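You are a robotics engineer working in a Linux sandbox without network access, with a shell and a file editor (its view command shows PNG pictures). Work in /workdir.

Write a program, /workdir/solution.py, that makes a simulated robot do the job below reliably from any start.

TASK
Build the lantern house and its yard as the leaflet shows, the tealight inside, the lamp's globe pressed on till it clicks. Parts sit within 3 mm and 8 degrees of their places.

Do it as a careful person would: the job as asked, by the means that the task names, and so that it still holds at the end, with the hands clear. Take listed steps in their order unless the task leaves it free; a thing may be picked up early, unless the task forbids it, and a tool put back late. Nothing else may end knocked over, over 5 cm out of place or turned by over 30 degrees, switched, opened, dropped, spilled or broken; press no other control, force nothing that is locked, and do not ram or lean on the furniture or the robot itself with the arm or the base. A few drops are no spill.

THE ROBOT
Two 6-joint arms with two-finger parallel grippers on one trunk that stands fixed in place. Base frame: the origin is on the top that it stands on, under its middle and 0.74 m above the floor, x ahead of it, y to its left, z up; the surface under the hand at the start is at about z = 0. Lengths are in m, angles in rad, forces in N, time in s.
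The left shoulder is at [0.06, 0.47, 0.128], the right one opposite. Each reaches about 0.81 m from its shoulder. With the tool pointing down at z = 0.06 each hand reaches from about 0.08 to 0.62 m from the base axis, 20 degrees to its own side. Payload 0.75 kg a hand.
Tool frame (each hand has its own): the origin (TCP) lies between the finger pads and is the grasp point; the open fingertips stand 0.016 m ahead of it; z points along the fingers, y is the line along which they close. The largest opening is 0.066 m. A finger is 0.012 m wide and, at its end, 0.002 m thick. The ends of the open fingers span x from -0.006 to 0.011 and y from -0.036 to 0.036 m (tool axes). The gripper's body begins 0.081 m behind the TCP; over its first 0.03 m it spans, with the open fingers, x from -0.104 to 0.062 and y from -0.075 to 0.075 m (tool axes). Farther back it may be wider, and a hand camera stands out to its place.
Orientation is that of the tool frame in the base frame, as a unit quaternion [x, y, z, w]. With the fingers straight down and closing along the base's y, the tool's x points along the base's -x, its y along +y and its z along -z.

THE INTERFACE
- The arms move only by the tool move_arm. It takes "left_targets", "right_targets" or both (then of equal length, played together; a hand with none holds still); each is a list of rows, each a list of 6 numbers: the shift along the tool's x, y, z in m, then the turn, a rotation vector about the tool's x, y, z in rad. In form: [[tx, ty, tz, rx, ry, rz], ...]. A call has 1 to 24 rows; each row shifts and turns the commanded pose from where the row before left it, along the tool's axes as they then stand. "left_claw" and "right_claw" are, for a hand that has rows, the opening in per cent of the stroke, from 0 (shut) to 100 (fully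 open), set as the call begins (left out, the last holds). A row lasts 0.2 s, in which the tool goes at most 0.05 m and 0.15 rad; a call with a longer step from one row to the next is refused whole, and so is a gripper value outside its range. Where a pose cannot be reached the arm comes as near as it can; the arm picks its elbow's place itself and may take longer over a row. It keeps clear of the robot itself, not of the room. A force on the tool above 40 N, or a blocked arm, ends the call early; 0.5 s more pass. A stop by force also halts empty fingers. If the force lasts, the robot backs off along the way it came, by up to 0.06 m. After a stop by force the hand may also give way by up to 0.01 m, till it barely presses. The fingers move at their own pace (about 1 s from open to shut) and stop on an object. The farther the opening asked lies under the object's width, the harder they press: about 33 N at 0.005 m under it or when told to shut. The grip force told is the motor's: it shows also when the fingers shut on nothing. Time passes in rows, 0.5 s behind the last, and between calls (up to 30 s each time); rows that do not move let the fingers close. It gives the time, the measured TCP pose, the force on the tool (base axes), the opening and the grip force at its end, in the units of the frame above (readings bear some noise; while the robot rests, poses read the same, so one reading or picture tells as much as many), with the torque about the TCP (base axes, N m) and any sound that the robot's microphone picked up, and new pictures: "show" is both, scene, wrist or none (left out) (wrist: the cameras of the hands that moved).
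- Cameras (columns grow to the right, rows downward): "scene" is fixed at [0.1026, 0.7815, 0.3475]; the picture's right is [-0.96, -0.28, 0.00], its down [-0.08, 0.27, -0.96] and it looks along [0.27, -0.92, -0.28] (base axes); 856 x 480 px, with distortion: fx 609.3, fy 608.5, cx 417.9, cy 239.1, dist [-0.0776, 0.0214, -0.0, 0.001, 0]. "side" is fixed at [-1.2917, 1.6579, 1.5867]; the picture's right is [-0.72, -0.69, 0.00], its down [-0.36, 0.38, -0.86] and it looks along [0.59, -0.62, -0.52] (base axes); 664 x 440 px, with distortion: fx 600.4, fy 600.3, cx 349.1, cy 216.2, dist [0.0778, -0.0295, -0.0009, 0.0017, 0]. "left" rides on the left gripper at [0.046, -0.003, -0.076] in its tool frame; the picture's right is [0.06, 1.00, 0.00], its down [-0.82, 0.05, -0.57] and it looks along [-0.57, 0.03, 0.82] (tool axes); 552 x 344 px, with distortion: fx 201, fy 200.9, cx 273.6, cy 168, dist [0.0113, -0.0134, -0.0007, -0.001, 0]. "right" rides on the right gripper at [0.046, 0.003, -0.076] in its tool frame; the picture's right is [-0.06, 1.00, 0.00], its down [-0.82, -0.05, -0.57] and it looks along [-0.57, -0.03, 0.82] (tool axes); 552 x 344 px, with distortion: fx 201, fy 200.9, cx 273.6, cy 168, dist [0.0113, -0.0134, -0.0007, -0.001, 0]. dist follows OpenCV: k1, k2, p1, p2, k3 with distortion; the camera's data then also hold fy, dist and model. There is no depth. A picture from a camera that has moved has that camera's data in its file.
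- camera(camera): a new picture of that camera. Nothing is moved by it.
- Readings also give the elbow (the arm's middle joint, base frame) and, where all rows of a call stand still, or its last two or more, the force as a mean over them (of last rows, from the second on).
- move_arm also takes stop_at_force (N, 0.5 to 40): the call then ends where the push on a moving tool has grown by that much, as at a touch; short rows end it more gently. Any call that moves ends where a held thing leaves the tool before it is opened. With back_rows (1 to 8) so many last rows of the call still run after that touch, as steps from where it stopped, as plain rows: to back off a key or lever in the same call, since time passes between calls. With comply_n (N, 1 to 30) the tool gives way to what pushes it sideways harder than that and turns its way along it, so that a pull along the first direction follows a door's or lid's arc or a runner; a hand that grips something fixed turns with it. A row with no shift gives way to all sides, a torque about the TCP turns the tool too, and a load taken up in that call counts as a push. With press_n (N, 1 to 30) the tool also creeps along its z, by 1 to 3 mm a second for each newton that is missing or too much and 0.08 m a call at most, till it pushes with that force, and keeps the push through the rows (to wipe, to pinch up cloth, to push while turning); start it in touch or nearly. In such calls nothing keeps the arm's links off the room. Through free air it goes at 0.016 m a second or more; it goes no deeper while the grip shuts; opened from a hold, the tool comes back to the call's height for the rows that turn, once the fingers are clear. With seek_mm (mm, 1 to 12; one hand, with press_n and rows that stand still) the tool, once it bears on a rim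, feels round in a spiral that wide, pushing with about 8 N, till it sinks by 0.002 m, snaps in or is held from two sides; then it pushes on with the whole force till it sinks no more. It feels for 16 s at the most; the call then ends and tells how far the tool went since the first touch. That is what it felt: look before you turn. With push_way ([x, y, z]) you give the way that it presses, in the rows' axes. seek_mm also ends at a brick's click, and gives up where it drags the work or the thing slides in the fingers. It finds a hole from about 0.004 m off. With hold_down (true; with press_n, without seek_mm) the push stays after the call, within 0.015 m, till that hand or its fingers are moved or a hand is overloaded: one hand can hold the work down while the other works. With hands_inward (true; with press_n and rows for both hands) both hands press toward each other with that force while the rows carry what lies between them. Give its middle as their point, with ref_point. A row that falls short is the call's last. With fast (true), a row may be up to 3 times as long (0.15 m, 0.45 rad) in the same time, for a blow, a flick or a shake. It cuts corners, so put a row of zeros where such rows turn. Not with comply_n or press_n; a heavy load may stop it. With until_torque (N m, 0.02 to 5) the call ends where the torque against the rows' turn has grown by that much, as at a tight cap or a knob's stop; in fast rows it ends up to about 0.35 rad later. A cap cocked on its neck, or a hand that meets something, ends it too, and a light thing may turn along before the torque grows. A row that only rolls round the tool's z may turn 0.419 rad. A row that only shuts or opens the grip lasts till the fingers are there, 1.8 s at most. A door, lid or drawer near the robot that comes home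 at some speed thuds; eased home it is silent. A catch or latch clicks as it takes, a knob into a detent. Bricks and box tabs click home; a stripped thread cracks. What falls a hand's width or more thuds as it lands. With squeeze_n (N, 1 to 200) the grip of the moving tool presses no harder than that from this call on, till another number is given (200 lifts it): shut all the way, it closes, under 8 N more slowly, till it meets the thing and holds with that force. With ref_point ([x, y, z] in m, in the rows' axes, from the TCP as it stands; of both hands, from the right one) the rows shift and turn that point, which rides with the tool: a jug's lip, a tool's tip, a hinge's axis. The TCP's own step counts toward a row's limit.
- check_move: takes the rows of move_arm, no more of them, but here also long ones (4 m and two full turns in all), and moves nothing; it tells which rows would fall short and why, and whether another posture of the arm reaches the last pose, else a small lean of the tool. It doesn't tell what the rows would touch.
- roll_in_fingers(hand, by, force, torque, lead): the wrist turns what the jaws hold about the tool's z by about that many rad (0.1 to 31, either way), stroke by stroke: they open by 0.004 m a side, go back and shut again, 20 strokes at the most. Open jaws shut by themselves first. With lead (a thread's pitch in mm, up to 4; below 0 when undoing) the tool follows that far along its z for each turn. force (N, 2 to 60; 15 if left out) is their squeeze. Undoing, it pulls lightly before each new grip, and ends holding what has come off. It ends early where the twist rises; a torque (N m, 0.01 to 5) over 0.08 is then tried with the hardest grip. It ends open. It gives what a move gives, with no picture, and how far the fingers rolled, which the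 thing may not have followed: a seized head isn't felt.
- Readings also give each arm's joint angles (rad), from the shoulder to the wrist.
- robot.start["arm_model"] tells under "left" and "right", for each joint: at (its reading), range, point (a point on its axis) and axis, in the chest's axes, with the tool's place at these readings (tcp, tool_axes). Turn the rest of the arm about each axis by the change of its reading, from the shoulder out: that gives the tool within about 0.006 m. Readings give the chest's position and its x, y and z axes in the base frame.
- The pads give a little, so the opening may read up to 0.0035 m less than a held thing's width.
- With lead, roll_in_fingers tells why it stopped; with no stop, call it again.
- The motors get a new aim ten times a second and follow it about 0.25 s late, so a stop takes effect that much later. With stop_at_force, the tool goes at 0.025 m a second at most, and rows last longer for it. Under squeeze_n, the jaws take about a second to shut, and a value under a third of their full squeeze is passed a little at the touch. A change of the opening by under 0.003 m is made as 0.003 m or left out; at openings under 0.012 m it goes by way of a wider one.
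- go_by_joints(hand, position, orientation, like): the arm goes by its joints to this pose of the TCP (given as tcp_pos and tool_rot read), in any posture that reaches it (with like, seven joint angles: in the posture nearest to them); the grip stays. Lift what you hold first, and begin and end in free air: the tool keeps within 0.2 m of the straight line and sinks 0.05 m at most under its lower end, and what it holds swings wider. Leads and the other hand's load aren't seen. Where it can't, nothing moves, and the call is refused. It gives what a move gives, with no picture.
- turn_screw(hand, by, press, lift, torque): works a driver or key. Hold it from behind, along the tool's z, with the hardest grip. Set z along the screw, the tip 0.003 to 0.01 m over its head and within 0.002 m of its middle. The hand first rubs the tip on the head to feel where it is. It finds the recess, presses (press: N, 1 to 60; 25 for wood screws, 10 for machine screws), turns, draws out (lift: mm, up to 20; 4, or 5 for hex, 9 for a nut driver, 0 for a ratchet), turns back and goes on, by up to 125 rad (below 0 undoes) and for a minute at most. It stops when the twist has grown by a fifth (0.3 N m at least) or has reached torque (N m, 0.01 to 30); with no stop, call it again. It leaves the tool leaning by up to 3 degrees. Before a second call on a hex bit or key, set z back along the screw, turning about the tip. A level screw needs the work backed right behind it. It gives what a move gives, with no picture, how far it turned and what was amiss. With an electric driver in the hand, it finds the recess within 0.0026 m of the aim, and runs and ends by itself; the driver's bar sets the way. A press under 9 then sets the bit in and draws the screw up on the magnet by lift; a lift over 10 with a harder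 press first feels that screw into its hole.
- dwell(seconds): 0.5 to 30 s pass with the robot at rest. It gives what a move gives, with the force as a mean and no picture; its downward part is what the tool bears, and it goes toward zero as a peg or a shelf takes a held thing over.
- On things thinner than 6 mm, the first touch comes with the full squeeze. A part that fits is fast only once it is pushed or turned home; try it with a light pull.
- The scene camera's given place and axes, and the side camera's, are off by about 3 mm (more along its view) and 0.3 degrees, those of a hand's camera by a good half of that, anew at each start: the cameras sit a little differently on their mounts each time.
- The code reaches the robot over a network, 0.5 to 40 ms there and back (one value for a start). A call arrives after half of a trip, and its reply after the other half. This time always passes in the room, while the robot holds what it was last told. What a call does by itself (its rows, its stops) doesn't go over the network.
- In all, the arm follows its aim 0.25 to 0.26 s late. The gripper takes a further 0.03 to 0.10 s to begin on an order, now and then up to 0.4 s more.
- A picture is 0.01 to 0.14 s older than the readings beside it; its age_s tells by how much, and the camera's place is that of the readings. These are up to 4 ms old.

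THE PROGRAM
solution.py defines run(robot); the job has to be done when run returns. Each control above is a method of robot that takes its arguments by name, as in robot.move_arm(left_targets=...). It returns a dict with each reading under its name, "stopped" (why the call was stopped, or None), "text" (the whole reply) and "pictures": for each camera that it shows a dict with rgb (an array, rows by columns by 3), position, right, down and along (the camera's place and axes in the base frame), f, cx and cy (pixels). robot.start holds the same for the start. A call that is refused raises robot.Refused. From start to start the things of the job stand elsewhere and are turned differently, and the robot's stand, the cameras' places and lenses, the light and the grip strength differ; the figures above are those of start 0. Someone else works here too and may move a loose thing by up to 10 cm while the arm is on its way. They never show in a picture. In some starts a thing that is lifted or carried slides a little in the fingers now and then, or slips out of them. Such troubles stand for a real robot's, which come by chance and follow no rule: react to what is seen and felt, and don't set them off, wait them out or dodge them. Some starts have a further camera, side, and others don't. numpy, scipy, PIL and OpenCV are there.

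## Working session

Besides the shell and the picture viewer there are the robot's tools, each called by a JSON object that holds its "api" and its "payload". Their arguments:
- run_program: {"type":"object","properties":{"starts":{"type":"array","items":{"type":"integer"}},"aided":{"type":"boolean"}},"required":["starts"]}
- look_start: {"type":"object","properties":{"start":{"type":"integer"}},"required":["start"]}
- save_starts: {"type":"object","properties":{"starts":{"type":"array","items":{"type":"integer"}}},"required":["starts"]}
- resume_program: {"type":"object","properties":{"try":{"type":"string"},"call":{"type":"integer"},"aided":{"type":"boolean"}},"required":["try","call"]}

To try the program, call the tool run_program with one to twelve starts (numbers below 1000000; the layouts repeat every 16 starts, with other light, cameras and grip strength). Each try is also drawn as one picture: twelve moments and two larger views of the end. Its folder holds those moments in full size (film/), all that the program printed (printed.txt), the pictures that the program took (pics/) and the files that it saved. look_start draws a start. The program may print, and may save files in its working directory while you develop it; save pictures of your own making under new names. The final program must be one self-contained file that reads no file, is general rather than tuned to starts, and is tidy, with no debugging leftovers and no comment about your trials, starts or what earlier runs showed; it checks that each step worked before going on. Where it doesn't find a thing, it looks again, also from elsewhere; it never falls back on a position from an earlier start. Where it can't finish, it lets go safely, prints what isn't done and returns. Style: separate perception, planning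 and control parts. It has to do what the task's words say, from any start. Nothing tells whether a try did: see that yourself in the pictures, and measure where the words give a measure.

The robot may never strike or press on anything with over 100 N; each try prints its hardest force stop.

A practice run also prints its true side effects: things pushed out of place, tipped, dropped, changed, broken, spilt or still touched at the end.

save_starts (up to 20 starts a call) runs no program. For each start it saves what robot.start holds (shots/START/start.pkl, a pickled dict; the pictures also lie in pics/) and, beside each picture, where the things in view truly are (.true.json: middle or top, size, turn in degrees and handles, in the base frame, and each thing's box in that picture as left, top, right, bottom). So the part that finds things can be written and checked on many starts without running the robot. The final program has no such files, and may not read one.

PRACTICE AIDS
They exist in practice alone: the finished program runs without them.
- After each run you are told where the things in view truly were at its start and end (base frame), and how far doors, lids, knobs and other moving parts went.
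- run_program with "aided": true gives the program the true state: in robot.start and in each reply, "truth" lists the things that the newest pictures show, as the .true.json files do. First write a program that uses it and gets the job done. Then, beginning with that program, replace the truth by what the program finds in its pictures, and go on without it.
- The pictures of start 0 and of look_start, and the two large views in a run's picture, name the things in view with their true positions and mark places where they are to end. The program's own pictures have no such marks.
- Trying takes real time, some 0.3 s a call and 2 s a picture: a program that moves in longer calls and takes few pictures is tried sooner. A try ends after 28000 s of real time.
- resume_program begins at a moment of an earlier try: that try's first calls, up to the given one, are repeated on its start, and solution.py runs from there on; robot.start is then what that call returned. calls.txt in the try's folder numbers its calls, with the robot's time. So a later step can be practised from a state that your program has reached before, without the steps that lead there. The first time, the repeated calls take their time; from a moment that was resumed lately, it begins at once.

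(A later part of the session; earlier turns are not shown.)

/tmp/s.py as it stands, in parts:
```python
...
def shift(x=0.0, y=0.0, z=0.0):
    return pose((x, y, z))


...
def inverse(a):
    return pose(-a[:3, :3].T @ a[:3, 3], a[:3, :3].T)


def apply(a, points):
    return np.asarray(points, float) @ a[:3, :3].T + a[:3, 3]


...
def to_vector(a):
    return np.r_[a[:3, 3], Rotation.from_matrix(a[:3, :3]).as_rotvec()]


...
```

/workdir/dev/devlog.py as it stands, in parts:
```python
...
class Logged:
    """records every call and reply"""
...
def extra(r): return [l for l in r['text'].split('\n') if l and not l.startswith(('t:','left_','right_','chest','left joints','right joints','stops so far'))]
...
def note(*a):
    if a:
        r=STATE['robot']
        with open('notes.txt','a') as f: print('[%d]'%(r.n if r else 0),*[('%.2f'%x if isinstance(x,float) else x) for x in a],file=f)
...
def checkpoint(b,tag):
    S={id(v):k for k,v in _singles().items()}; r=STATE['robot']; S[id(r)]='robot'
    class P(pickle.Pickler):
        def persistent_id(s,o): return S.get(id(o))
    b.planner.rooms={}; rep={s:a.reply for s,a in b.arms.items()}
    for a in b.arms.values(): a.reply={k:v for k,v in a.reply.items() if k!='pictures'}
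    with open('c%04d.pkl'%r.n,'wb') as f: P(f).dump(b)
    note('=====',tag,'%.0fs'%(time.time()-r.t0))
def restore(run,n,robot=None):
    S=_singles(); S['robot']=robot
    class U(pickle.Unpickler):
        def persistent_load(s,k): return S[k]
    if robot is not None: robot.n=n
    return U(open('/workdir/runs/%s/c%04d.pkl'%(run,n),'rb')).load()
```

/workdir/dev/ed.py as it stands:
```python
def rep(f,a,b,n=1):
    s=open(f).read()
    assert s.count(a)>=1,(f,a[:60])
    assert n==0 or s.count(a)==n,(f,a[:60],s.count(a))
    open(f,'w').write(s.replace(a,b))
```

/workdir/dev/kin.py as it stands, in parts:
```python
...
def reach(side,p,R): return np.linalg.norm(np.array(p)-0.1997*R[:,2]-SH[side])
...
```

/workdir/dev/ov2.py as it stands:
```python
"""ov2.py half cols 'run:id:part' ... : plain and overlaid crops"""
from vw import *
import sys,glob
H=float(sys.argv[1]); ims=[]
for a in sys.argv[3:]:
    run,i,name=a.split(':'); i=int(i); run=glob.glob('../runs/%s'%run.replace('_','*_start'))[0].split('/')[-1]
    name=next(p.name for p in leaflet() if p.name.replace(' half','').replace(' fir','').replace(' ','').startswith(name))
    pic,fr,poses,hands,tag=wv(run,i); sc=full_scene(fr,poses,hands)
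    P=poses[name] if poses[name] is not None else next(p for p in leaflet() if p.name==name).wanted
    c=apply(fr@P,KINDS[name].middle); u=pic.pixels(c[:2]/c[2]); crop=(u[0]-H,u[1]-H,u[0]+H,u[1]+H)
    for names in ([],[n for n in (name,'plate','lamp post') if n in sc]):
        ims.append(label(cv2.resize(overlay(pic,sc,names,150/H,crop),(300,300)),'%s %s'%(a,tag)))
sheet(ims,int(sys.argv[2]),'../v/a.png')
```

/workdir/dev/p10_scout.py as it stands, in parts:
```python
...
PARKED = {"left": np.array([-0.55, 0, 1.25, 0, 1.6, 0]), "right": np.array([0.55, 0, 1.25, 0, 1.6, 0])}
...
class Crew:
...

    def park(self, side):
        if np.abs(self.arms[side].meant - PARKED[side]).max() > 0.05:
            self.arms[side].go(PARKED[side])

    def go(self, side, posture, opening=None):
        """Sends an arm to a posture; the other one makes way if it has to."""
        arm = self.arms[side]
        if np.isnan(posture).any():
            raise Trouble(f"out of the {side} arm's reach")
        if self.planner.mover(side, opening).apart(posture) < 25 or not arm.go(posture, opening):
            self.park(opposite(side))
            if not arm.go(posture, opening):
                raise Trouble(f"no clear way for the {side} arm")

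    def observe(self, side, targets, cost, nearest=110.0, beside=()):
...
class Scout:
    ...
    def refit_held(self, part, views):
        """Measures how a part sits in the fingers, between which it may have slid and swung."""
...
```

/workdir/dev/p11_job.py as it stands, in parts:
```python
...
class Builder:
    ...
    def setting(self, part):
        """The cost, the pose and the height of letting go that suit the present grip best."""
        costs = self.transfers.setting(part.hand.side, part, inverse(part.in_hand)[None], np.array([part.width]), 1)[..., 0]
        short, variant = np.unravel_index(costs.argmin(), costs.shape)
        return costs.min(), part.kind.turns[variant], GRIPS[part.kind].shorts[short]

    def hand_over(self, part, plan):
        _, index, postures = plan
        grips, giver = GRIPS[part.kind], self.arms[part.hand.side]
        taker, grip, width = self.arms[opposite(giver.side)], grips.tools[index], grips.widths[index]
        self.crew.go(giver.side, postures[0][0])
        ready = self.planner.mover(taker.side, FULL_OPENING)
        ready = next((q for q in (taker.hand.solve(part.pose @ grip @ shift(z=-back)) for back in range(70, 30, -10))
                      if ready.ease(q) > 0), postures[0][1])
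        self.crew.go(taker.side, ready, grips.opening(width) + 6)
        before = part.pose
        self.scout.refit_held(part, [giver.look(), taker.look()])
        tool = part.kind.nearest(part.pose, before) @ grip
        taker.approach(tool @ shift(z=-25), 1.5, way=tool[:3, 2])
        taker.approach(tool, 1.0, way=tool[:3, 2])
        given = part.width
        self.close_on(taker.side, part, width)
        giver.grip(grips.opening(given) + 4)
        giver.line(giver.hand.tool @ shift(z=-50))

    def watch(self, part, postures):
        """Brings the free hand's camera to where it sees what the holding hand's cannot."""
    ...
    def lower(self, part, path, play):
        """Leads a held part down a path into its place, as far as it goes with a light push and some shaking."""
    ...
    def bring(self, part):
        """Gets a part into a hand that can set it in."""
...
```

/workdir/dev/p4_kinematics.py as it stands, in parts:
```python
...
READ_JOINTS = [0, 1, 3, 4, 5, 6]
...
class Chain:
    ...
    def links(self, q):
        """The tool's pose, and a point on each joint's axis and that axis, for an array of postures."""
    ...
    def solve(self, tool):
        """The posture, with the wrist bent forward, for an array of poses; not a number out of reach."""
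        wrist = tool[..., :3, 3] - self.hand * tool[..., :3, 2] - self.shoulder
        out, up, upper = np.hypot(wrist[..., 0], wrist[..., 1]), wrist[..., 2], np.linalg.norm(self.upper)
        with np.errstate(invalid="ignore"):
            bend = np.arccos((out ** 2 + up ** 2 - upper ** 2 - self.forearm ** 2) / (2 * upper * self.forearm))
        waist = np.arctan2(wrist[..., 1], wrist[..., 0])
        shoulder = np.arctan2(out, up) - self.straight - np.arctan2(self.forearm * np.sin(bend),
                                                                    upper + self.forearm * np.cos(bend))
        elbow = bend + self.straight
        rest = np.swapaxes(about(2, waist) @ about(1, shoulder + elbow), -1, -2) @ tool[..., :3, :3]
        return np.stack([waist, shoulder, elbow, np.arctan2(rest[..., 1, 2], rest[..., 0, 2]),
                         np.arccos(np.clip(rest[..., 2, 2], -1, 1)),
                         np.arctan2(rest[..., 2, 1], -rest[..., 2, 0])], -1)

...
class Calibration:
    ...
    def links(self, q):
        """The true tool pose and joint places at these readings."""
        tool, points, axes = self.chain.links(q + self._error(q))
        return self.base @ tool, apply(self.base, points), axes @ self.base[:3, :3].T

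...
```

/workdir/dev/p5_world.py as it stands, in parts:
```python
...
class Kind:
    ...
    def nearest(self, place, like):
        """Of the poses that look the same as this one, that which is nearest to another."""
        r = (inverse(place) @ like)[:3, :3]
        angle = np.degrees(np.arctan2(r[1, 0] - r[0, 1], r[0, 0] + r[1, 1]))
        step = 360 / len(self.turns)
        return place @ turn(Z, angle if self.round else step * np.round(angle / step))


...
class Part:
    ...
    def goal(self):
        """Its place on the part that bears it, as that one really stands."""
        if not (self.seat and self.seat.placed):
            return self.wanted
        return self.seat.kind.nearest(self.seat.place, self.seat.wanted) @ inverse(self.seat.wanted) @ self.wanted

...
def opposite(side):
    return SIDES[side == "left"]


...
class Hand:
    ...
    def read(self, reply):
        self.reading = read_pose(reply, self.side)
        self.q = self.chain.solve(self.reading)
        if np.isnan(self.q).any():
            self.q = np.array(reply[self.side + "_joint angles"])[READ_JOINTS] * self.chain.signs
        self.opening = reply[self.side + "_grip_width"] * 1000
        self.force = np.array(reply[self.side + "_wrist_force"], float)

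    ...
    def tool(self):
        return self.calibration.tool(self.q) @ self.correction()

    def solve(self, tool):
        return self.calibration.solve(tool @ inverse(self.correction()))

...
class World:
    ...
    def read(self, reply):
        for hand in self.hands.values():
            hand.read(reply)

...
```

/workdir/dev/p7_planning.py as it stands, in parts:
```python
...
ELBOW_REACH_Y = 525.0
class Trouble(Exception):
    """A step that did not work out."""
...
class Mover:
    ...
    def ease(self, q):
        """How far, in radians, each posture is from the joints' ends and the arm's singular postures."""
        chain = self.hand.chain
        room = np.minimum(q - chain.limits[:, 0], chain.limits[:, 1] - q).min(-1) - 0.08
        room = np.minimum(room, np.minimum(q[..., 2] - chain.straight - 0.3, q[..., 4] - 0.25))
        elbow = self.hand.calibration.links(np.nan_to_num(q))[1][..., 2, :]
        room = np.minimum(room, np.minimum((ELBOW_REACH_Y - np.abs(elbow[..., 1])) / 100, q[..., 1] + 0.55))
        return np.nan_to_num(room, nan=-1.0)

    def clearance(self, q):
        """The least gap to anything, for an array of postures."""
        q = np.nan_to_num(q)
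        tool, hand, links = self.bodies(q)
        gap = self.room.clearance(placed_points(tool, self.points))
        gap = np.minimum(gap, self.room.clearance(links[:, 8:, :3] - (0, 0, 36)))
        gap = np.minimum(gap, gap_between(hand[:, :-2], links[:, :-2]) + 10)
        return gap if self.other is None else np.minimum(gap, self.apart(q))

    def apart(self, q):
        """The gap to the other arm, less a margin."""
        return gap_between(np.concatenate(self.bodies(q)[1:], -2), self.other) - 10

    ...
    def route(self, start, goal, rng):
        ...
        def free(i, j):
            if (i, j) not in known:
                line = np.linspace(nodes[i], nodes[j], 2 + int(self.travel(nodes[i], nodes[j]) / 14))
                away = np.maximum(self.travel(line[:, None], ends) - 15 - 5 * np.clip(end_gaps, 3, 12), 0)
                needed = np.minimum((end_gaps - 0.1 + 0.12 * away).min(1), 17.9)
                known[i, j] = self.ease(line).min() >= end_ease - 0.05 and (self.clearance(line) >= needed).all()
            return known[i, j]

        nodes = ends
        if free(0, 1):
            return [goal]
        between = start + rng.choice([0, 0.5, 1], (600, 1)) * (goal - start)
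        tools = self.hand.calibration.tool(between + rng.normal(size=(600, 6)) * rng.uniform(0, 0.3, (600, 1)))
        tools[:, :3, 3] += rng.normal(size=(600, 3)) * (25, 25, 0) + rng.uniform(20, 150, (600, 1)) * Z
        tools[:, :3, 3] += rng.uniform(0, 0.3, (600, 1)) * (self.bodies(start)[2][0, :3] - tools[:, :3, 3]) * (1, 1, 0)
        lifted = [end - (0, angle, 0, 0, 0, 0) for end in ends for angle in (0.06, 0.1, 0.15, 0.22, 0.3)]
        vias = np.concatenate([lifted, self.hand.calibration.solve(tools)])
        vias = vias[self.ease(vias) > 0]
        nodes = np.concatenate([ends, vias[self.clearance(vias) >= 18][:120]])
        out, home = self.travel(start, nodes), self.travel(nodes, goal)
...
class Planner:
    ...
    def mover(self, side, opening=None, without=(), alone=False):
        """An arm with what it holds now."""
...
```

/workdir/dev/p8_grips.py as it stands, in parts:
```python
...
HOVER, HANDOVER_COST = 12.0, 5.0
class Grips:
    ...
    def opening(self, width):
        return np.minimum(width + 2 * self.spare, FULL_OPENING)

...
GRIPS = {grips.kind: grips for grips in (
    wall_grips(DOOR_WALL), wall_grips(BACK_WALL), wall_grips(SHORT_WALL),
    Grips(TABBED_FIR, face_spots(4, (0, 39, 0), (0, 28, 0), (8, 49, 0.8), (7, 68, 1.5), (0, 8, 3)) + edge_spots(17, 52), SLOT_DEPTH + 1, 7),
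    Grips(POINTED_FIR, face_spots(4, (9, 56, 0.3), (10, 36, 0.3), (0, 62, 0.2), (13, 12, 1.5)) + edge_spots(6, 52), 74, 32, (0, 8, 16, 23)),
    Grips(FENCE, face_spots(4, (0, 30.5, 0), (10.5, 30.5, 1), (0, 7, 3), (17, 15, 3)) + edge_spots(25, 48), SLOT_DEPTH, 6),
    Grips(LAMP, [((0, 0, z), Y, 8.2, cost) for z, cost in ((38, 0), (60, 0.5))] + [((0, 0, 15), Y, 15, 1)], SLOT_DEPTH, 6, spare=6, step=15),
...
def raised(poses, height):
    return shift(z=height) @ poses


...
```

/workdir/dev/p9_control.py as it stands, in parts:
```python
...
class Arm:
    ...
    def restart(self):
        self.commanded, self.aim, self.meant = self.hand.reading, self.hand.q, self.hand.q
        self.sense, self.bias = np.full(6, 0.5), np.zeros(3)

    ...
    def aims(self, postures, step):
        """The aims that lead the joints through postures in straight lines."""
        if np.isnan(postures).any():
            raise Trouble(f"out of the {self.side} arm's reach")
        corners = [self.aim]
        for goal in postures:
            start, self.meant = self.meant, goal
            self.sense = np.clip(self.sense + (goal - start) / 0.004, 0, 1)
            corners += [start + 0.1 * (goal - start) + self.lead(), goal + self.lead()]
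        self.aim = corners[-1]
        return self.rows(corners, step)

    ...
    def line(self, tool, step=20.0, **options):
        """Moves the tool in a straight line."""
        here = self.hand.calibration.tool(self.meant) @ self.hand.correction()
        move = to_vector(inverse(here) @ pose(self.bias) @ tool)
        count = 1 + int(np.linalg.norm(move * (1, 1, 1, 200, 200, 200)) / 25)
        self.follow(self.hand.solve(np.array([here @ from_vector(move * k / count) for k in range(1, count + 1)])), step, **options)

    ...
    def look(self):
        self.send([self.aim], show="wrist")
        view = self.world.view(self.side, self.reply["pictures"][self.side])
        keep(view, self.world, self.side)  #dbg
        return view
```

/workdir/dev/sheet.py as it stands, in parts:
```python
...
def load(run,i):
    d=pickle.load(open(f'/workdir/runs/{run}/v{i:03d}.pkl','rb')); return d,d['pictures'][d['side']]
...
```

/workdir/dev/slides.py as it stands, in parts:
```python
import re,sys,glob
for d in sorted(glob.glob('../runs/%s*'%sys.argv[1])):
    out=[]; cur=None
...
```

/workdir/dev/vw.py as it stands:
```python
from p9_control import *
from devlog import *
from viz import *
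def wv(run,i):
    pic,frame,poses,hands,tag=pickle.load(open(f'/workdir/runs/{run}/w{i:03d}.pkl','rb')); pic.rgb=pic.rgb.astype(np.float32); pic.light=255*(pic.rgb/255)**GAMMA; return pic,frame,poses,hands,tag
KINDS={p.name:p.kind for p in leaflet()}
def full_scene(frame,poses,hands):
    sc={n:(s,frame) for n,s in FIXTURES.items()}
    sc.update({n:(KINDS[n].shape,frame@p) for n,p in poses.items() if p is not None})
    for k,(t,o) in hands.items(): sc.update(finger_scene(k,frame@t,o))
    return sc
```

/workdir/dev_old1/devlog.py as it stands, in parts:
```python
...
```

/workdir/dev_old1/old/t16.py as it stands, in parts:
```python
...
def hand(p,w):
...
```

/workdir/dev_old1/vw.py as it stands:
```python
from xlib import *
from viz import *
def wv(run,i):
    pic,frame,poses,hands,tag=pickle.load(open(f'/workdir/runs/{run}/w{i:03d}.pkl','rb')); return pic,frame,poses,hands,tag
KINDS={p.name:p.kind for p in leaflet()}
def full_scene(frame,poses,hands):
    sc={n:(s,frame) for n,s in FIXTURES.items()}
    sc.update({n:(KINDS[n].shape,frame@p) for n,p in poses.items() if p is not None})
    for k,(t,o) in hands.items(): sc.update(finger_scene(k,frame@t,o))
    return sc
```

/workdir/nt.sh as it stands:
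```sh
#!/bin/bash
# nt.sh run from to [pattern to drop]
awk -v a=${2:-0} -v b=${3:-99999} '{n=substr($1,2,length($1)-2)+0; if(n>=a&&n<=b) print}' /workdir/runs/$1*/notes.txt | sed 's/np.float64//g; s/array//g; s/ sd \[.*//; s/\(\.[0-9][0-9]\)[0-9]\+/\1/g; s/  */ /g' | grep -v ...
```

```bash
cd /workdir/dev; python3 slides.py 021; python3 slides.py 01; cd ..; grep -h "slipped" runs/0*/notes.txt | sort | uniq -c; grep -l "slipped" runs/0*/notes.txt; for r in runs/021*; do echo $r $(grep -c . $r/notes.txt); grep -E "set pointed" $r/notes.txt | cut -c1-100; done
```

```text
33 | teal 2(3°) -1(-5°) | wall1 0 2 | wall2 -1(-4°) -1 | wall3 1 -1 | wall4 -2 0 | tabb1 0 0 | tabb2 0 1 | tabb3 -1 0 | poin1 0 0
35 | teal 1 -1 | wall1 0 0 | wall2 1 0 | wall3 3 0 | wall4 2 -4 | tabb1 0 0 | tabb2 0 0 | tabb3 -1 1 | poin1 0 | poin2 0 0 0 0 0 -1 | poin3 -1 1 | fenc1 0 0 | fenc2 -1 1 | fenc3 -1 1 | lamp 0 0 | glob 3 2 1 2 -1 0 0 -1 1 1 0 0 | glob | roof -6 -1 | chim 1 -1 1
36 | teal -1 -2(3°) | wall1 0 1 | wall2 5 0 | wall4 1 2(4°) | tabb1 -4(6°) -2 | tabb2 0 0 | tabb3 -1 0 | poin1
38 | teal 1 0 | wall1 0 0 | wall2 4 -1 | wall3 1 0 | wall4 2 -1 | tabb1 0 0 | tabb2 0(3°) 0 | tabb3 -1 -6 | poin1 0 0 | poin2 -7 0 | poin3 -1 0 | fenc1 1 -1 | fenc2 0 0 | fenc3 -1 0 | lamp 0 0 | roof -4 -3(4°) 0 0 | chim
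40 | teal 2 -2(-3°) | wall1 -1 0 | wall2 -1 -1 | wall3 0 1 | wall4 0 0 | tabb1 0 1 | tabb2 -1 0 | tabb3 0 0 | poin1 0 0
42 | teal 0 1 | wall1 -1 1 | wall3 -2(4°) 0 | wall4 0 -1 | tabb1 -4 -1 | tabb2 -1 0 | tabb3 -1 1 | poin1 -1 -5 0 0 0 0 | poin2 0 0 | poin3 0 -4 | fenc1 -3 -1 | fenc2 -1 1 | fenc3 0 0 | lamp 0 0 | glob 0 0 2
43 | teal -3(8°) 3 -1(-5°) 2 | wall1 0 -5 | wall3 1 -1 | wall4 2 1 | tabb1 -1 1 | tabb2 -1 0 | tabb3 -1 0 | poin1 1(-3°) | poin2 -5 -1 | poin3 0 0 | fenc1 1 0 | fenc2 0 0 | fenc3 0 0 | lamp 0 0 0
46 | teal 1 0 | wall1 1 0 | wall2 0 0 | wall3 4 | wall3 -2 0 | wall4 1 0 | tabb1 0 1(-14°) 0 0 | tabb2 -1 0 | tabb3 -1 1 | poin1 -1 -1 1 0 | poin2 0 0 | poin3 -6 0 | fenc1 0 0 | fenc2 -3 0 | fenc3 0 -4(-20°) 0 0 | lamp 1 0 | glob 4 0 1 0 0 0 0 0 -1 2 0 2 | roof
runs/021_start33 391
[368] set pointed fir half 1 23 [2.59, -0.16, 39.11, -0.75, 0.09, -0.23]
runs/021_start35 864
[345] set pointed fir half 2 23 [-0.55, -0.26, 36.22, -0.35, -0.2, 0.27]
[368] set pointed fir half 2 23 [-0.76, -1.23, 34.69, 0.07, 0.43, -0.81]
[383] set pointed fir half 2 23 [-0.93, -0.33, 22.38, -0.07, 1.2, -0.59]
[414] set pointed fir half 3 23 [0.32, 0.85, 23.43, 0.63, 0.59, -0.07]
runs/021_start36 461
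runs/021_start38 743
[317] set pointed fir half 1 23 [-0.21, 1.23, 21.3, 0.02, -0.55, -0.45]
[347] set pointed fir half 2 23 [-0.21, 0.85, 21.73, 0.29, -0.04, -0.81]
[379] set pointed fir half 3 23 [0.56, -0.52, 21.85, -0.42, 0.32, -1.65]
runs/021_start40 355
[334] set pointed fir half 1 23 [0.77, 1.17, 35.87, 0.42, -0.22, -0.14]
runs/021_start42 674
[362] set pointed fir half 1 23 [0.4, -0.6, 70.5, 0.09, 0.17, -0.15]
[375] set pointed fir half 1 23 [0.15, 0.79, 77.32, 0.0, 0.09, -0.62]
[397] set pointed fir half 1 23 [1.14, 0.9, 23.32, 0.82, -0.6, -0.32]
[432] set pointed fir half 2 23 [1.38, -1.47, 24.3, -0.2, -0.48, -0.93]
[467] set pointed fir half 3 23 [0.61, 1.0, 17.9, 0.06, -0.69, 0.24]
runs/021_start43 615
[404] set pointed fir half 2 23 [-0.15, 1.97, 23.12, 0.67, 0.67, 1.39]
[433] set pointed fir half 3 23 [-0.9, 1.06, 22.17, 0.38, 0.82, 0.25]
runs/021_start46 951
[405] set pointed fir half 1 23 [0.1, 2.73, 20.84, 1.14, 0.32, 0.16]
[425] set pointed fir half 1 23 [-1.04, 0.31, 22.66, 0.96, 0.41, 0.79]
[460] set pointed fir half 2 23 [-0.36, -1.15, 23.07, -0.4, 0.84, -0.35]
[497] set pointed fir half 3 23 [0.88, 1.65, 23.61, 1.05, 0.22, -0.24]Traceback (most recent call last):
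  File "/workdir/dev/slides.py", line 4, in <module>
    for l in open(d+'/notes.txt'):
             ~~~~^^^^^^^^^^^^^^^^
FileNotFoundError: [Errno 2] No such file or directory: '../runs/010_start0/notes.txt'
```

```bash
cd /workdir; grep -n "TROUBLE" runs/021*/notes.txt | sed 's/runs.021_start//; s/notes.txt:[0-9]*://' | cut -c1-130 | head -90; n=$(grep -n "closed roof" runs/021_start46/notes.txt | cut -d: -f1); sed -n "$((n-3)),$((n+16))p" runs/021_start46/notes.txt | cut -c1-160
```

```text
33/[200] TROUBLE the wall 4 is not where it was
33/[218] TROUBLE the wall 4 was not found
33/[236] TROUBLE the wall 4 was not found
33/[254] TROUBLE the wall 4 was not found
33/[371] TROUBLE the tabbed fir half 1 is not where it was
35/[295] TROUBLE out of the left arm's reach
35/[301] TROUBLE out of the left arm's reach
35/[306] TROUBLE out of the left arm's reach
35/[312] TROUBLE out of the left arm's reach
35/[636] TROUBLE the globe did not go in
35/[687] TROUBLE the globe was not seen in the fingers
35/[717] TROUBLE the right arm was stopped: stopped in row 10 (right hand): the held thing left the tool; the commanded pose is no
35/[756] TROUBLE the lamp post is not where it was
36/[125] TROUBLE the wall 3 is not where it was
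36/[143] TROUBLE the wall 3 was not found
36/[169] TROUBLE the wall 3 was not found
36/[203] TROUBLE the wall 3 was not found
36/[299] TROUBLE out of the right arm's reach
36/[299] TROUBLE out of the right arm's reach
36/[299] TROUBLE out of the right arm's reach
36/[299] TROUBLE out of the right arm's reach
36/[299] TROUBLE out of the right arm's reach
36/[299] TROUBLE out of the right arm's reach
36/[368] TROUBLE no view of the pointed fir half 1
36/[372] TROUBLE no view of the pointed fir half 1
36/[376] TROUBLE no view of the pointed fir half 1
36/[380] TROUBLE no view of the pointed fir half 1
36/[383] TROUBLE the right arm was stopped: None
36/[386] TROUBLE the right arm was stopped: None
36/[387] TROUBLE the right arm was stopped: stopped in row 6 (right hand): the force on the tool passed its limit at 40 N (the rea
38/[517] TROUBLE the globe was not found
38/[535] TROUBLE the globe was not found
38/[553] TROUBLE the globe was not found
38/[571] TROUBLE the globe was not found
38/[641] TROUBLE the fingers missed the chimney
38/[666] TROUBLE the chimney was not found
38/[686] TROUBLE the chimney was not found
38/[706] TROUBLE the chimney was not found
40/[337] TROUBLE the tabbed fir half 1 is not where it was
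42/[24] TROUBLE the tealight is not where it was
42/[112] TROUBLE the wall 2 is not where it was
42/[133] TROUBLE the wall 2 was not found
42/[152] TROUBLE the wall 2 was not found
42/[173] TROUBLE the wall 2 was not found
43/[111] TROUBLE the wall 2 is not where it was
43/[132] TROUBLE the wall 2 was not found
43/[152] TROUBLE the wall 2 was not found
43/[172] TROUBLE the wall 2 was not found
43/[345] TROUBLE out of the left arm's reach
43/[353] TROUBLE out of the left arm's reach
43/[361] TROUBLE out of the left arm's reach
43/[369] TROUBLE out of the left arm's reach
43/[562] TROUBLE the globe was not found
43/[568] TROUBLE no grip on the globe is in reach
43/[578] TROUBLE no grip on the globe is in reach
43/[588] TROUBLE no grip on the globe is in reach
46/[41] TROUBLE the tealight was not found
46/[748] TROUBLE the globe was not seen in the fingers
46/[798] TROUBLE the globe was not seen in the fingers
46/[820] TROUBLE the globe is not where it was
46/[827] TROUBLE no grip on the globe is in reach
46/[844] TROUBLE the right arm was stopped: stopped in row 4 (right hand): the held thing left the tool; the commanded pose is now
46/[844] TROUBLE out of the right arm's reach
46/[844] TROUBLE out of the right arm's reach
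46/[844] TROUBLE out of the right arm's reach
46/[844] TROUBLE out of the right arm's reach
46/[844] TROUBLE out of the right arm's reach
[840] miss [1.2  0.9  0.88]
[841] miss [-1.28 -1.81 -3.01]
[842] miss [ 0.02  0.59 -0.8 ]
[843] closed roof 12.90 13
[844] stopped in row 4 (right hand): the held thing left the tool; the commanded pose is now the measured one
[844] TROUBLE the right arm was stopped: stopped in row 4 (right hand): the held thing left the tool; the commanded pose is now the measured one
[844] ===== trouble 2479s
[844] TROUBLE out of the right arm's reach
[844] ===== trouble 2479s
[844] TROUBLE out of the right arm's reach
[844] ===== trouble 2479s
[844] TROUBLE out of the right arm's reach
[844] ===== trouble 2479s
[844] TROUBLE out of the right arm's reach
[844] ===== trouble 2479s
[844] TROUBLE out of the right arm's reach
[844] ===== trouble 2479s
[844] ===== chimney 2479s
```

```bash
cd /workdir/dev; cp -r ../dev ../dev_old2; cat > e1.py <<'EOF'
from ed import rep
rep('p4_kinematics.py','''    def solve(self, tool):
        """The posture, with the wrist bent forward, for an array of poses; not a number out of reach."""''','''    def solve(self, tool, least_bend=0.18):
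        """The posture, with the wrist bent forward, for an array of poses; out of reach, it falls short."""''')
rep('p4_kinematics.py','''        with np.errstate(invalid="ignore"):
            bend = np.arccos((out ** 2 + up ** 2 - upper ** 2 - self.forearm ** 2) / (2 * upper * self.forearm))
''','''        cosine = (out ** 2 + up ** 2 - upper ** 2 - self.forearm ** 2) / (2 * upper * self.forearm)
        bend = np.arccos(np.clip(cosine, -1, np.cos(least_bend)))
''')
rep('p5_world.py','''        self.q = self.chain.solve(self.reading)
        if np.isnan(self.q).any():
            self.q = np.array(reply[self.side + "_joint angles"])[READ_JOINTS] * self.chain.signs
''','''        self.q = self.chain.solve(self.reading, 0)
''')
rep('p7_planning.py','''        elbow = self.hand.calibration.links(np.nan_to_num(q))[1][..., 2, :]
        room = np.minimum(room, np.minimum((ELBOW_REACH_Y - np.abs(elbow[..., 1])) / 100, q[..., 1] + 0.55))
        return np.nan_to_num(room, nan=-1.0)
''','''        elbow = self.hand.calibration.links(q)[1][..., 2, :]
        return np.minimum(room, np.minimum((ELBOW_REACH_Y - np.abs(elbow[..., 1])) / 100, q[..., 1] + 0.55))
''')
rep('p7_planning.py','''        q = np.nan_to_num(q)
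        tool, hand''','''        tool, hand''')
rep('p7_planning.py','''        nodes = ends
        if free(0, 1):''','''        nodes = ends
        if end_gaps[1] < 0 or self.ease(goal) < -0.13:
            return None
        if free(0, 1):''')
rep('p9_control.py','''        if np.isnan(postures).any():
            raise Trouble(f"out of the {self.side} arm's reach")
''','')
rep('p10_scout.py','''    def park(self, side):
        if np.abs(self.arms[side].meant - PARKED[side]).max() > 0.05:
            self.arms[side].go(PARKED[side])

    def go(self, side, posture, opening=None):
        """Sends an arm to a posture; the other one makes way if it has to."""
        arm = self.arms[side]
        if np.isnan(posture).any():
            raise Trouble(f"out of the {side} arm's reach")
        if self.planner.mover(side, opening).apart(posture) < 25 or not arm.go(posture, opening):
            self.park(opposite(side))
            if not arm.go(posture, opening):
                raise Trouble(f"no clear way for the {side} arm")
''','''    def _parked(self, side):
        return np.abs(self.arms[side].meant - PARKED[side]).max() < 0.05 or self.arms[side].go(PARKED[side])

    def park(self, side):
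        """Takes an arm out of the way; the other one goes first if it has to."""
        if not (self._parked(side) or self._parked(opposite(side)) and self._parked(side)):
            raise Trouble(f"no clear way back for the {side} arm")

    def go(self, side, posture, opening=None):
        """Sends an arm to a posture, with the other one out of the way."""
        self.park(opposite(side))
        if not (self.arms[side].go(posture, opening) or self._parked(side) and self.arms[side].go(posture, opening)):
            raise Trouble(f"no clear way for the {side} arm")
''')
rep('p11_job.py','''        self.crew.go(taker.side, ready, grips.opening(width) + 6)
''','''        if not taker.go(ready, min(grips.opening(width) + 6, FULL_OPENING)):
            raise Trouble(f"no clear way for the {taker.side} hand to take over the {part.name}")
''')
EOF
python3 e1.py; cat > ../solution.py <<'EOF'
import sys; sys.path.insert(0,'/workdir/dev')
from p11_job import *
def run(robot):
    robot=Logged(robot); b=restore('021_start40',300,robot)
    part=b.world.part('pointed fir half 1'); b.bring(part)
    side,grips=part.hand.side,GRIPS[part.kind]; arm,helper=b.arms[side],b.arms[opposite(side)]
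    _,variant,short=b.setting(part); low=part.goal@variant@inverse(part.in_hand); hover=raised(low,grips.rise+HOVER)
    b.crew.go(side,arm.hand.solve(hover)); own=arm.look(); view=b.watch(part,[arm.hand.solve(raised(low,short))])
    b.scout.refit_held(part,[own,view]); goal=part.kind.nearest(part.goal,part.pose); grip=inverse(part.in_hand)
    foot=apply(part.in_hand,(0,0,0))
    b.lower(part,[shift(3.5)@goal@shift(z=z) for z in (76.5,70,62,54,46,38)],0.4)
    note('before',vec(to_vector(inverse(goal)@part.pose)),arm.hand.force); helper.look(); checkpoint(b,'gate')
    b.lower(part,[shift(3.5)@goal@shift(z=z) for z in (76.5,)][:0] or [],0.4) if 0 else None
    arm.line(shift(3.5)@goal@shift(z=33)@grip,10)
    note('blocked',vec(to_vector(inverse(goal)@part.pose)),arm.hand.force); helper.look()
    way=(-arm.hand.tool[2,:3]).tolist()
    r=robot.move_arm(**{side+'_targets':[[0]*6]*2},press_n=3,seek_mm=5,push_way=way)
    b.world.read(r); arm.restart(); note(r['t'],*extra(r))
    note('after',vec(to_vector(inverse(goal)@part.pose)),arm.hand.force)
    views=[arm.look(),helper.look()]; b.scout.refit_held(part,views); note('seen',vec(to_vector(inverse(goal)@part.pose)),arm.hand.force)
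EOF
```

```text
(no output)
```

{"api": "resume_program", "payload": {"try": "021_start40", "call": 300}}

```text
start 40: the program ran to its end; ended at 719 s after 29 calls; force stops 0; side effects: house cross0 is still touched; picture: runs/022_start40/film.png
truly, at the start (base frame, m): battery tealight middle [0.225, -0.197, 0.027], turned 50.0 degrees; door wall middle [0.264, 0.286, 0.041], turned -90.0 degrees; two window wall middle [0.332, 0.286, 0.041], turned -90.0 degrees; short wall middle [0.4, 0.286, 0.041], turned -90.0 degrees; short wall middle [0.468, 0.286, 0.041], turned -90.0 degrees; picket fence middle [0.264, 0.176, 0.031], turned -90.0 degrees; picket fence middle [0.332, 0.176, 0.031], turned -90.0 degrees; picket fence middle [0.4, 0.176, 0.031], turned -90.0 degrees; tabbed fir half middle [0.335, -0.249, 0.052], turned -90.0 degrees; pointed fir half middle [0.334, -0.354, 0.049], turned -90.0 degrees; tabbed fir half middle [0.403, -0.249, 0.052], turned -90.0 degrees; pointed fir half middle [0.402, -0.354, 0.049], turned -90.0 degrees; tabbed fir half middle [0.471, -0.249, 0.052], turned -90.0 degrees; pointed fir half middle [0.47, -0.354, 0.049], turned -90.0 degrees; lamp post middle [0.254, -0.294, 0.052], turned -90.0 degrees; snowy roof middle [0.25, 0.042, 0.042], turned 47.0 degrees
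truly, at the end (base frame, m): battery tealight middle [0.454, -0.034, 0.043], turned -31.0 degrees; door wall middle [0.423, -0.034, 0.057], turned 90.0 degrees; two window wall middle [0.487, -0.035, 0.057], turned 90.0 degrees; short wall middle [0.455, -0.075, 0.057], turned 180.0 degrees; short wall middle [0.455, 0.005, 0.057], turned 180.0 degrees; picket fence middle [0.264, 0.176, 0.031], turned -90.0 degrees; picket fence middle [0.332, 0.176, 0.031], turned -90.0 degrees; picket fence middle [0.4, 0.176, 0.031], turned -90.0 degrees; tabbed fir half middle [0.47, 0.058, 0.055], turned -90.0 degrees; pointed fir half middle [0.476, 0.056, 0.099], turned 1.0 degrees; tabbed fir half middle [0.467, -0.13, 0.056], turned -90.0 degrees; pointed fir half middle [0.402, -0.354, 0.049], turned -90.0 degrees; tabbed fir half middle [0.383, -0.13, 0.056], turned -90.0 degrees; pointed fir half middle [0.47, -0.354, 0.049], turned -90.0 degrees; lamp post middle [0.254, -0.294, 0.052], turned -90.0 degrees; snowy roof middle [0.25, 0.042, 0.042], turned 47.0 degrees
```

```bash
cd /workdir; ./nt.sh 022_start40 300 420 'miss' | cut -c1-330; grep -A3 "\[32[5-9]\]" runs/022_start40/notes.txt | grep -iE "seek|felt|sank" | cut -c1-600; cd dev; python3 ov2.py 60 4 022_40:2:pointed1 022_40:3:pointed1 022_40:4:pointed1 022_40:6:pointed1
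```

```text
[300] plan pointed fir half 1 right 5.64 direct 5.64 [ 0. 0. 62.] [-0.92 0. -0.38]
[303] view 0 right m 1.00 n 24 [0.25, -0.1, 0.12, 0.01, 0.04, 0.06]
[303] fit pointed fir half 1 m 0.84 n 99 [0.26, -0.57, 0.11, -0.43, 0.13, 0.15]
[308] closed pointed fir half 1 3.20 4
[311] view 1 right m 0.62 n 5 [0.1, -0.06, 0.09, 0.0, 0.02, 0.01]
[313] view 2 left m 0.88 n 220 [0.08, -0.15, 140.0, 0.0, 0.0, -0.01]
[313] fit pointed fir half 1 m 0.91 n 405 [1.04, 0.98, -0.1, 0.24, -0.4, -0.42]
[319] lower 95.19 [ 1.3 -0.11 0.65]
[320] lower 87.19 [ 1.14 -0.94 -0.2 ]
[321] lower 79.19 [ 0.79 -1.52 0.1 ]
[322] lower 71.19 [ 0.7 -1.6 0.84]
[323] lower 63.19 [ 0.87 -1.55 0.38]
[323] before [-4.38, 1.54, 38.4, 0.49, -0.46, -0.25] [0.9 3.3 3.4]
[324] view 3 left m 0.94 n 122 [0.05, -0.14, 55.0, 0.0, 0.0, -0.05]
[324] ===== gate 38s
[325] blocked [-5.69, 1.87, 34.27, 0.74, 0.31, 0.21] [ 5.4 12. 6.6]
[326] view 4 left m 0.91 n 125 [0.12, -0.02, 61.0, 0.0, 0.0, -0.01]
[327] 717.30 the right tool went since the first touch: [0.00, -0.00, -0.00]
[327] after [-9.1, 5.39, 33.83, -0.03, 0.81, 0.98] [ 6.5 20. 6.9]
[328] view 5 right m 0.65 n 74 [-0.05, -0.08, 74.0, 0.0, 0.0, 0.09]
[329] view 6 left m 0.97 n 100 [0.08, -0.05, 46.0, 0.0, 0.0, -0.03]
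[329] fit pointed fir half 1 m 0.89 n 360 [-0.11, -0.64, 0.4, -2.26, -1.58, -0.1]
[329] seen [-7.66, 2.38, 34.47, -2.35, -0.89, 0.77] [ 4.8 18.1 6.5]
```

View /workdir/v/a.png

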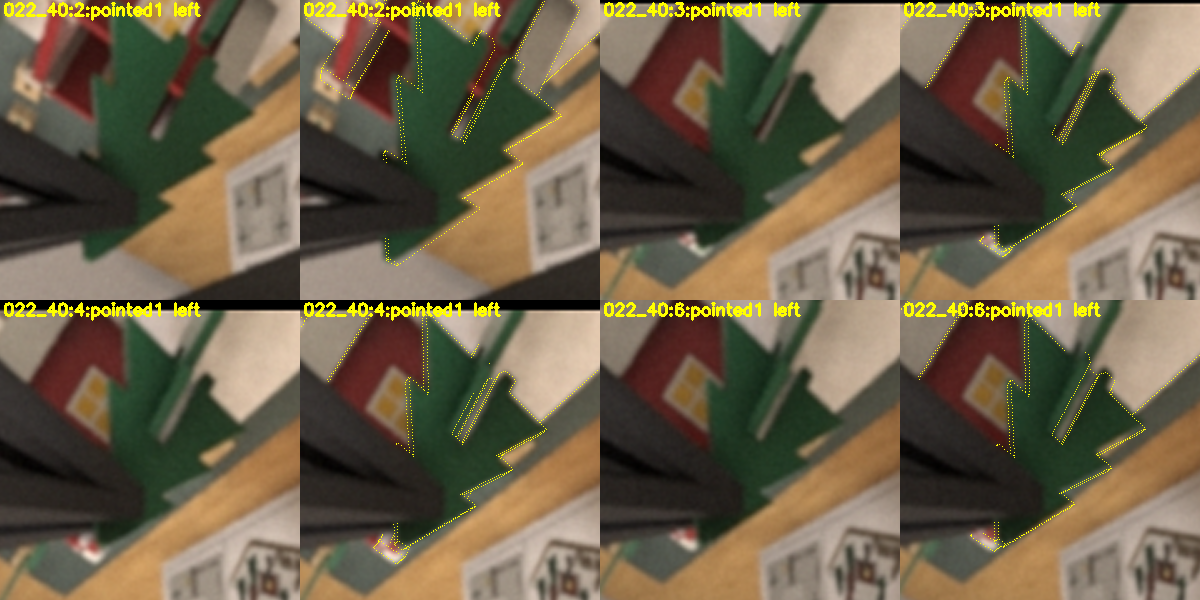

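```bash
cd /workdir; python3 - <<'EOF'
import json,glob,numpy as np
for k in range(16):
    seen={}
    for f in glob.glob(f'shots/{k}/pics/*.true.json'):
        d=json.load(open(f)); d=d if isinstance(d,list) else d.get('things',d)
        for t in d:
            seen[t.get('name')]=t.get('middle') or t.get('top')
    dw=np.array(seen['door wall'][:2])*1000-(-158,320)
    print(k,dw.round(),{n.split()[-1]:(np.array(v)*1000-(*dw,0)).round().astype(int).tolist() for n,v in seen.items() if any(s in n for s in('roof','tea','globe','chim'))})
EOF
cat dev/vw.py; sed -n 1,40p dev/viz.py
```

```text
from p9_control import *
from devlog import *
from viz import *
def wv(run,i):
    pic,frame,poses,hands,tag=pickle.load(open(f'/workdir/runs/{run}/w{i:03d}.pkl','rb')); pic.rgb=pic.rgb.astype(np.float32); pic.light=255*(pic.rgb/255)**GAMMA; return pic,frame,poses,hands,tag
KINDS={p.name:p.kind for p in leaflet()}
def full_scene(frame,poses,hands):
    sc={n:(s,frame) for n,s in FIXTURES.items()}
    sc.update({n:(KINDS[n].shape,frame@p) for n,p in poses.items() if p is not None})
    for k,(t,o) in hands.items(): sc.update(finger_scene(k,frame@t,o))
    return sc
from p3_vision import *
from sheet import load, sheet
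def overlay(pic,scene,names=None,s=2,crop=None,allv=True,col=(0,255,255),gain=1.0):
    im=np.clip(255*(pic.rgb[...,::-1]/255)**(1/gain),0,255).astype(np.uint8)
    if crop is None: crop=(0,0,pic.width,pic.height)
    x0,y0,x1,y1=crop
    M=np.array([[s,0,-x0*s],[0,s,-y0*s]],float)
    im=cv2.warpAffine(im,M,(round((x1-x0)*s),round((y1-y0)*s)),flags=cv2.INTER_CUBIC)
    for n in (names if names is not None else scene):
        sh,pl=scene[n]
        sight=inverse(pl)[:3,3]-sh.points
        a=np.einsum("ij,ij->i",sight,sh.normal_a)>0; b=np.einsum("ij,ij->i",sight,sh.normal_b)>0
        bend=np.einsum("ij,ij->i",sh.normal_a,sh.normal_b)
        pts=apply(pl,sh.points[(a!=b)|(a&b&((bend<0.85)|(bend>0.9999)))]); pts=pts[pic.holds(pts,0)]
        if not len(pts): continue
        fl=pts[:,:2]/pts[:,2:]
        fl=fl[cast(scene,fl)[0]>pts[:,2]-1]
        for u in (pic.pixels(fl)-(x0,y0))*s:
            cv2.circle(im,(int(round(u[0])),int(round(u[1]))),1 if s>=5 else 0,col,-1)
    return im
def label(im,t):
    cv2.putText(im,str(t),(3,15),0,0.55,(0,255,255),2); return im
def rectify(pic,W,frame,ur,vr,s=8,gain=1.0,grid=10):
    """frame: pose whose x is u (right), z is v (up)"""
    us=np.arange(ur[0],ur[1],1/s); vs=np.arange(vr[1],vr[0],-1/s)
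    U,V=np.meshgrid(us,vs); pts=apply(W@frame,np.stack([U,0*U,V],-1))
    at=pic.pixels(pts[...,:2]/pts[...,2:]).astype(np.float32)
    im=cv2.remap(pic.rgb,at,None,cv2.INTER_CUBIC); im=np.clip(255*(np.clip(im,0,255)/255)**(1/gain),0,255).astype(np.uint8)[...,::-1].copy()
    if grid:
        for u in np.arange(np.ceil(ur[0]/grid)*grid,ur[1],grid):
            c=int((u-ur[0])*s); im[::6,c]=(255,255,0); cv2.putText(im,'%d'%u,(c+2,im.shape[0]-4),0,0.4,(0,255,255))
        for v in np.arange(np.floor(vr[1]/grid)*grid,vr[0],-grid):
            r=int((vr[1]-v)*s); im[r,::6]=(255,255,0); cv2.putText(im,'%d'%v,(0,r-2),0,0.4,(0,255,255))
    return imTraceback (most recent call last):
  File "<stdin>", line 8, in <module>
TypeError: 'NoneType' object is not subscriptable
```

```bash
cd /workdir; f=$(ls shots/0/pics/*.true.json | head -1); head -c 500 $f; echo; python3 - <<'EOF'
import json,glob,numpy as np
for k in range(16):
    seen={}
    for f in glob.glob(f'shots/{k}/pics/*.true.json'):
        d=json.load(open(f)); d=d if isinstance(d,list) else d.get('things',d)
        for t in d:
            seen[t.get('name')]=next((v for kk,v in t.items() if isinstance(v,list) and len(v)==3),None)
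    if not seen.get('door wall'): print(k,list(seen)); continue
    dw=np.array(seen['door wall'][:2])*1000-(-158,320)
    print(k,dw.round(),{n.split()[-1]:(np.array(v)*1000-(*dw,0)).round().astype(int).tolist() for n,v in seen.items() if any(s in n for s in('roof','tea','globe','chim'))})
EOF
```

```text
{"time_s": 0.0, "things": [{"name": "battery tealight", "centre": [0.277, -0.23, 0.027], "size": [0.038, 0.038, 0.035], "yaw": -68.0, "tilt": 0, "foot_top_z": [0.009, 0.044], "box": [-4, -41, 47, 10]}, {"name": "door wall", "centre": [0.264, 0.286, 0.041], "size": [0.073, 0.005, 0.064], "yaw": -90.0, "tilt": 0, "foot_top_z": [0.009, 0.073], "box": [426, -4, 526, 19]}, {"name": "two window wall", "centre": [0.332, 0.286, 0.041], "size": [0.073, 0.005, 0.064], "yaw": -90.0, "tilt": 0, "foot_top_z"
0 [422. -34.] {'tealight': [-145, -196, 27], 'roof': [-293, -116, 33]}
1 [422. -34.] {'tealight': [-197, -166, 27], 'roof': [-247, 51, 39]}
2 [422. -34.] {'tealight': [-302, -149, 18], 'roof': [-165, 6, 42]}
3 [372.  16.] {'tealight': [-341, -156, 18], 'roof': [-189, 79, 42]}
4 [372. -34.] {'tealight': [-311, -176, 18], 'roof': [-255, 96, 38]}
5 [372. -34.] {'tealight': [-217, -166, 27], 'roof': [-222, 77, 42]}
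6 [422. -34.] {'tealight': [-211, -186, 27], 'roof': [-237, 16, 40]}
7 [422. -34.] {'tealight': [-146, -206, 27], 'roof': [-199, 17, 42]}
8 [422. -34.] {'tealight': [-197, -163, 27], 'roof': [-172, 76, 42]}
9 [422. -34.] {'tealight': [-154, -185, 27], 'roof': [-181, 50, 42]}
10 [422. -34.] {'tealight': [-205, -172, 27], 'roof': [-230, 104, 41]}
11 [372.  16.] {'tealight': [-233, -205, 24], 'roof': [-175, 6, 42]}
12 [422. -34.] {'tealight': [-142, -143, 27], 'roof': [-256, -74, 38]}
13 [422. -34.] {'tealight': [-152, -155, 27], 'roof': [-247, -31, 39]}
14 [422. -84.] {'tealight': [-233, -203, 23], 'roof': [-255, 86, 38]}
15 [422. -84.] {'tealight': [-181, -196, 27], 'roof': [-185, 63, 42]}
```

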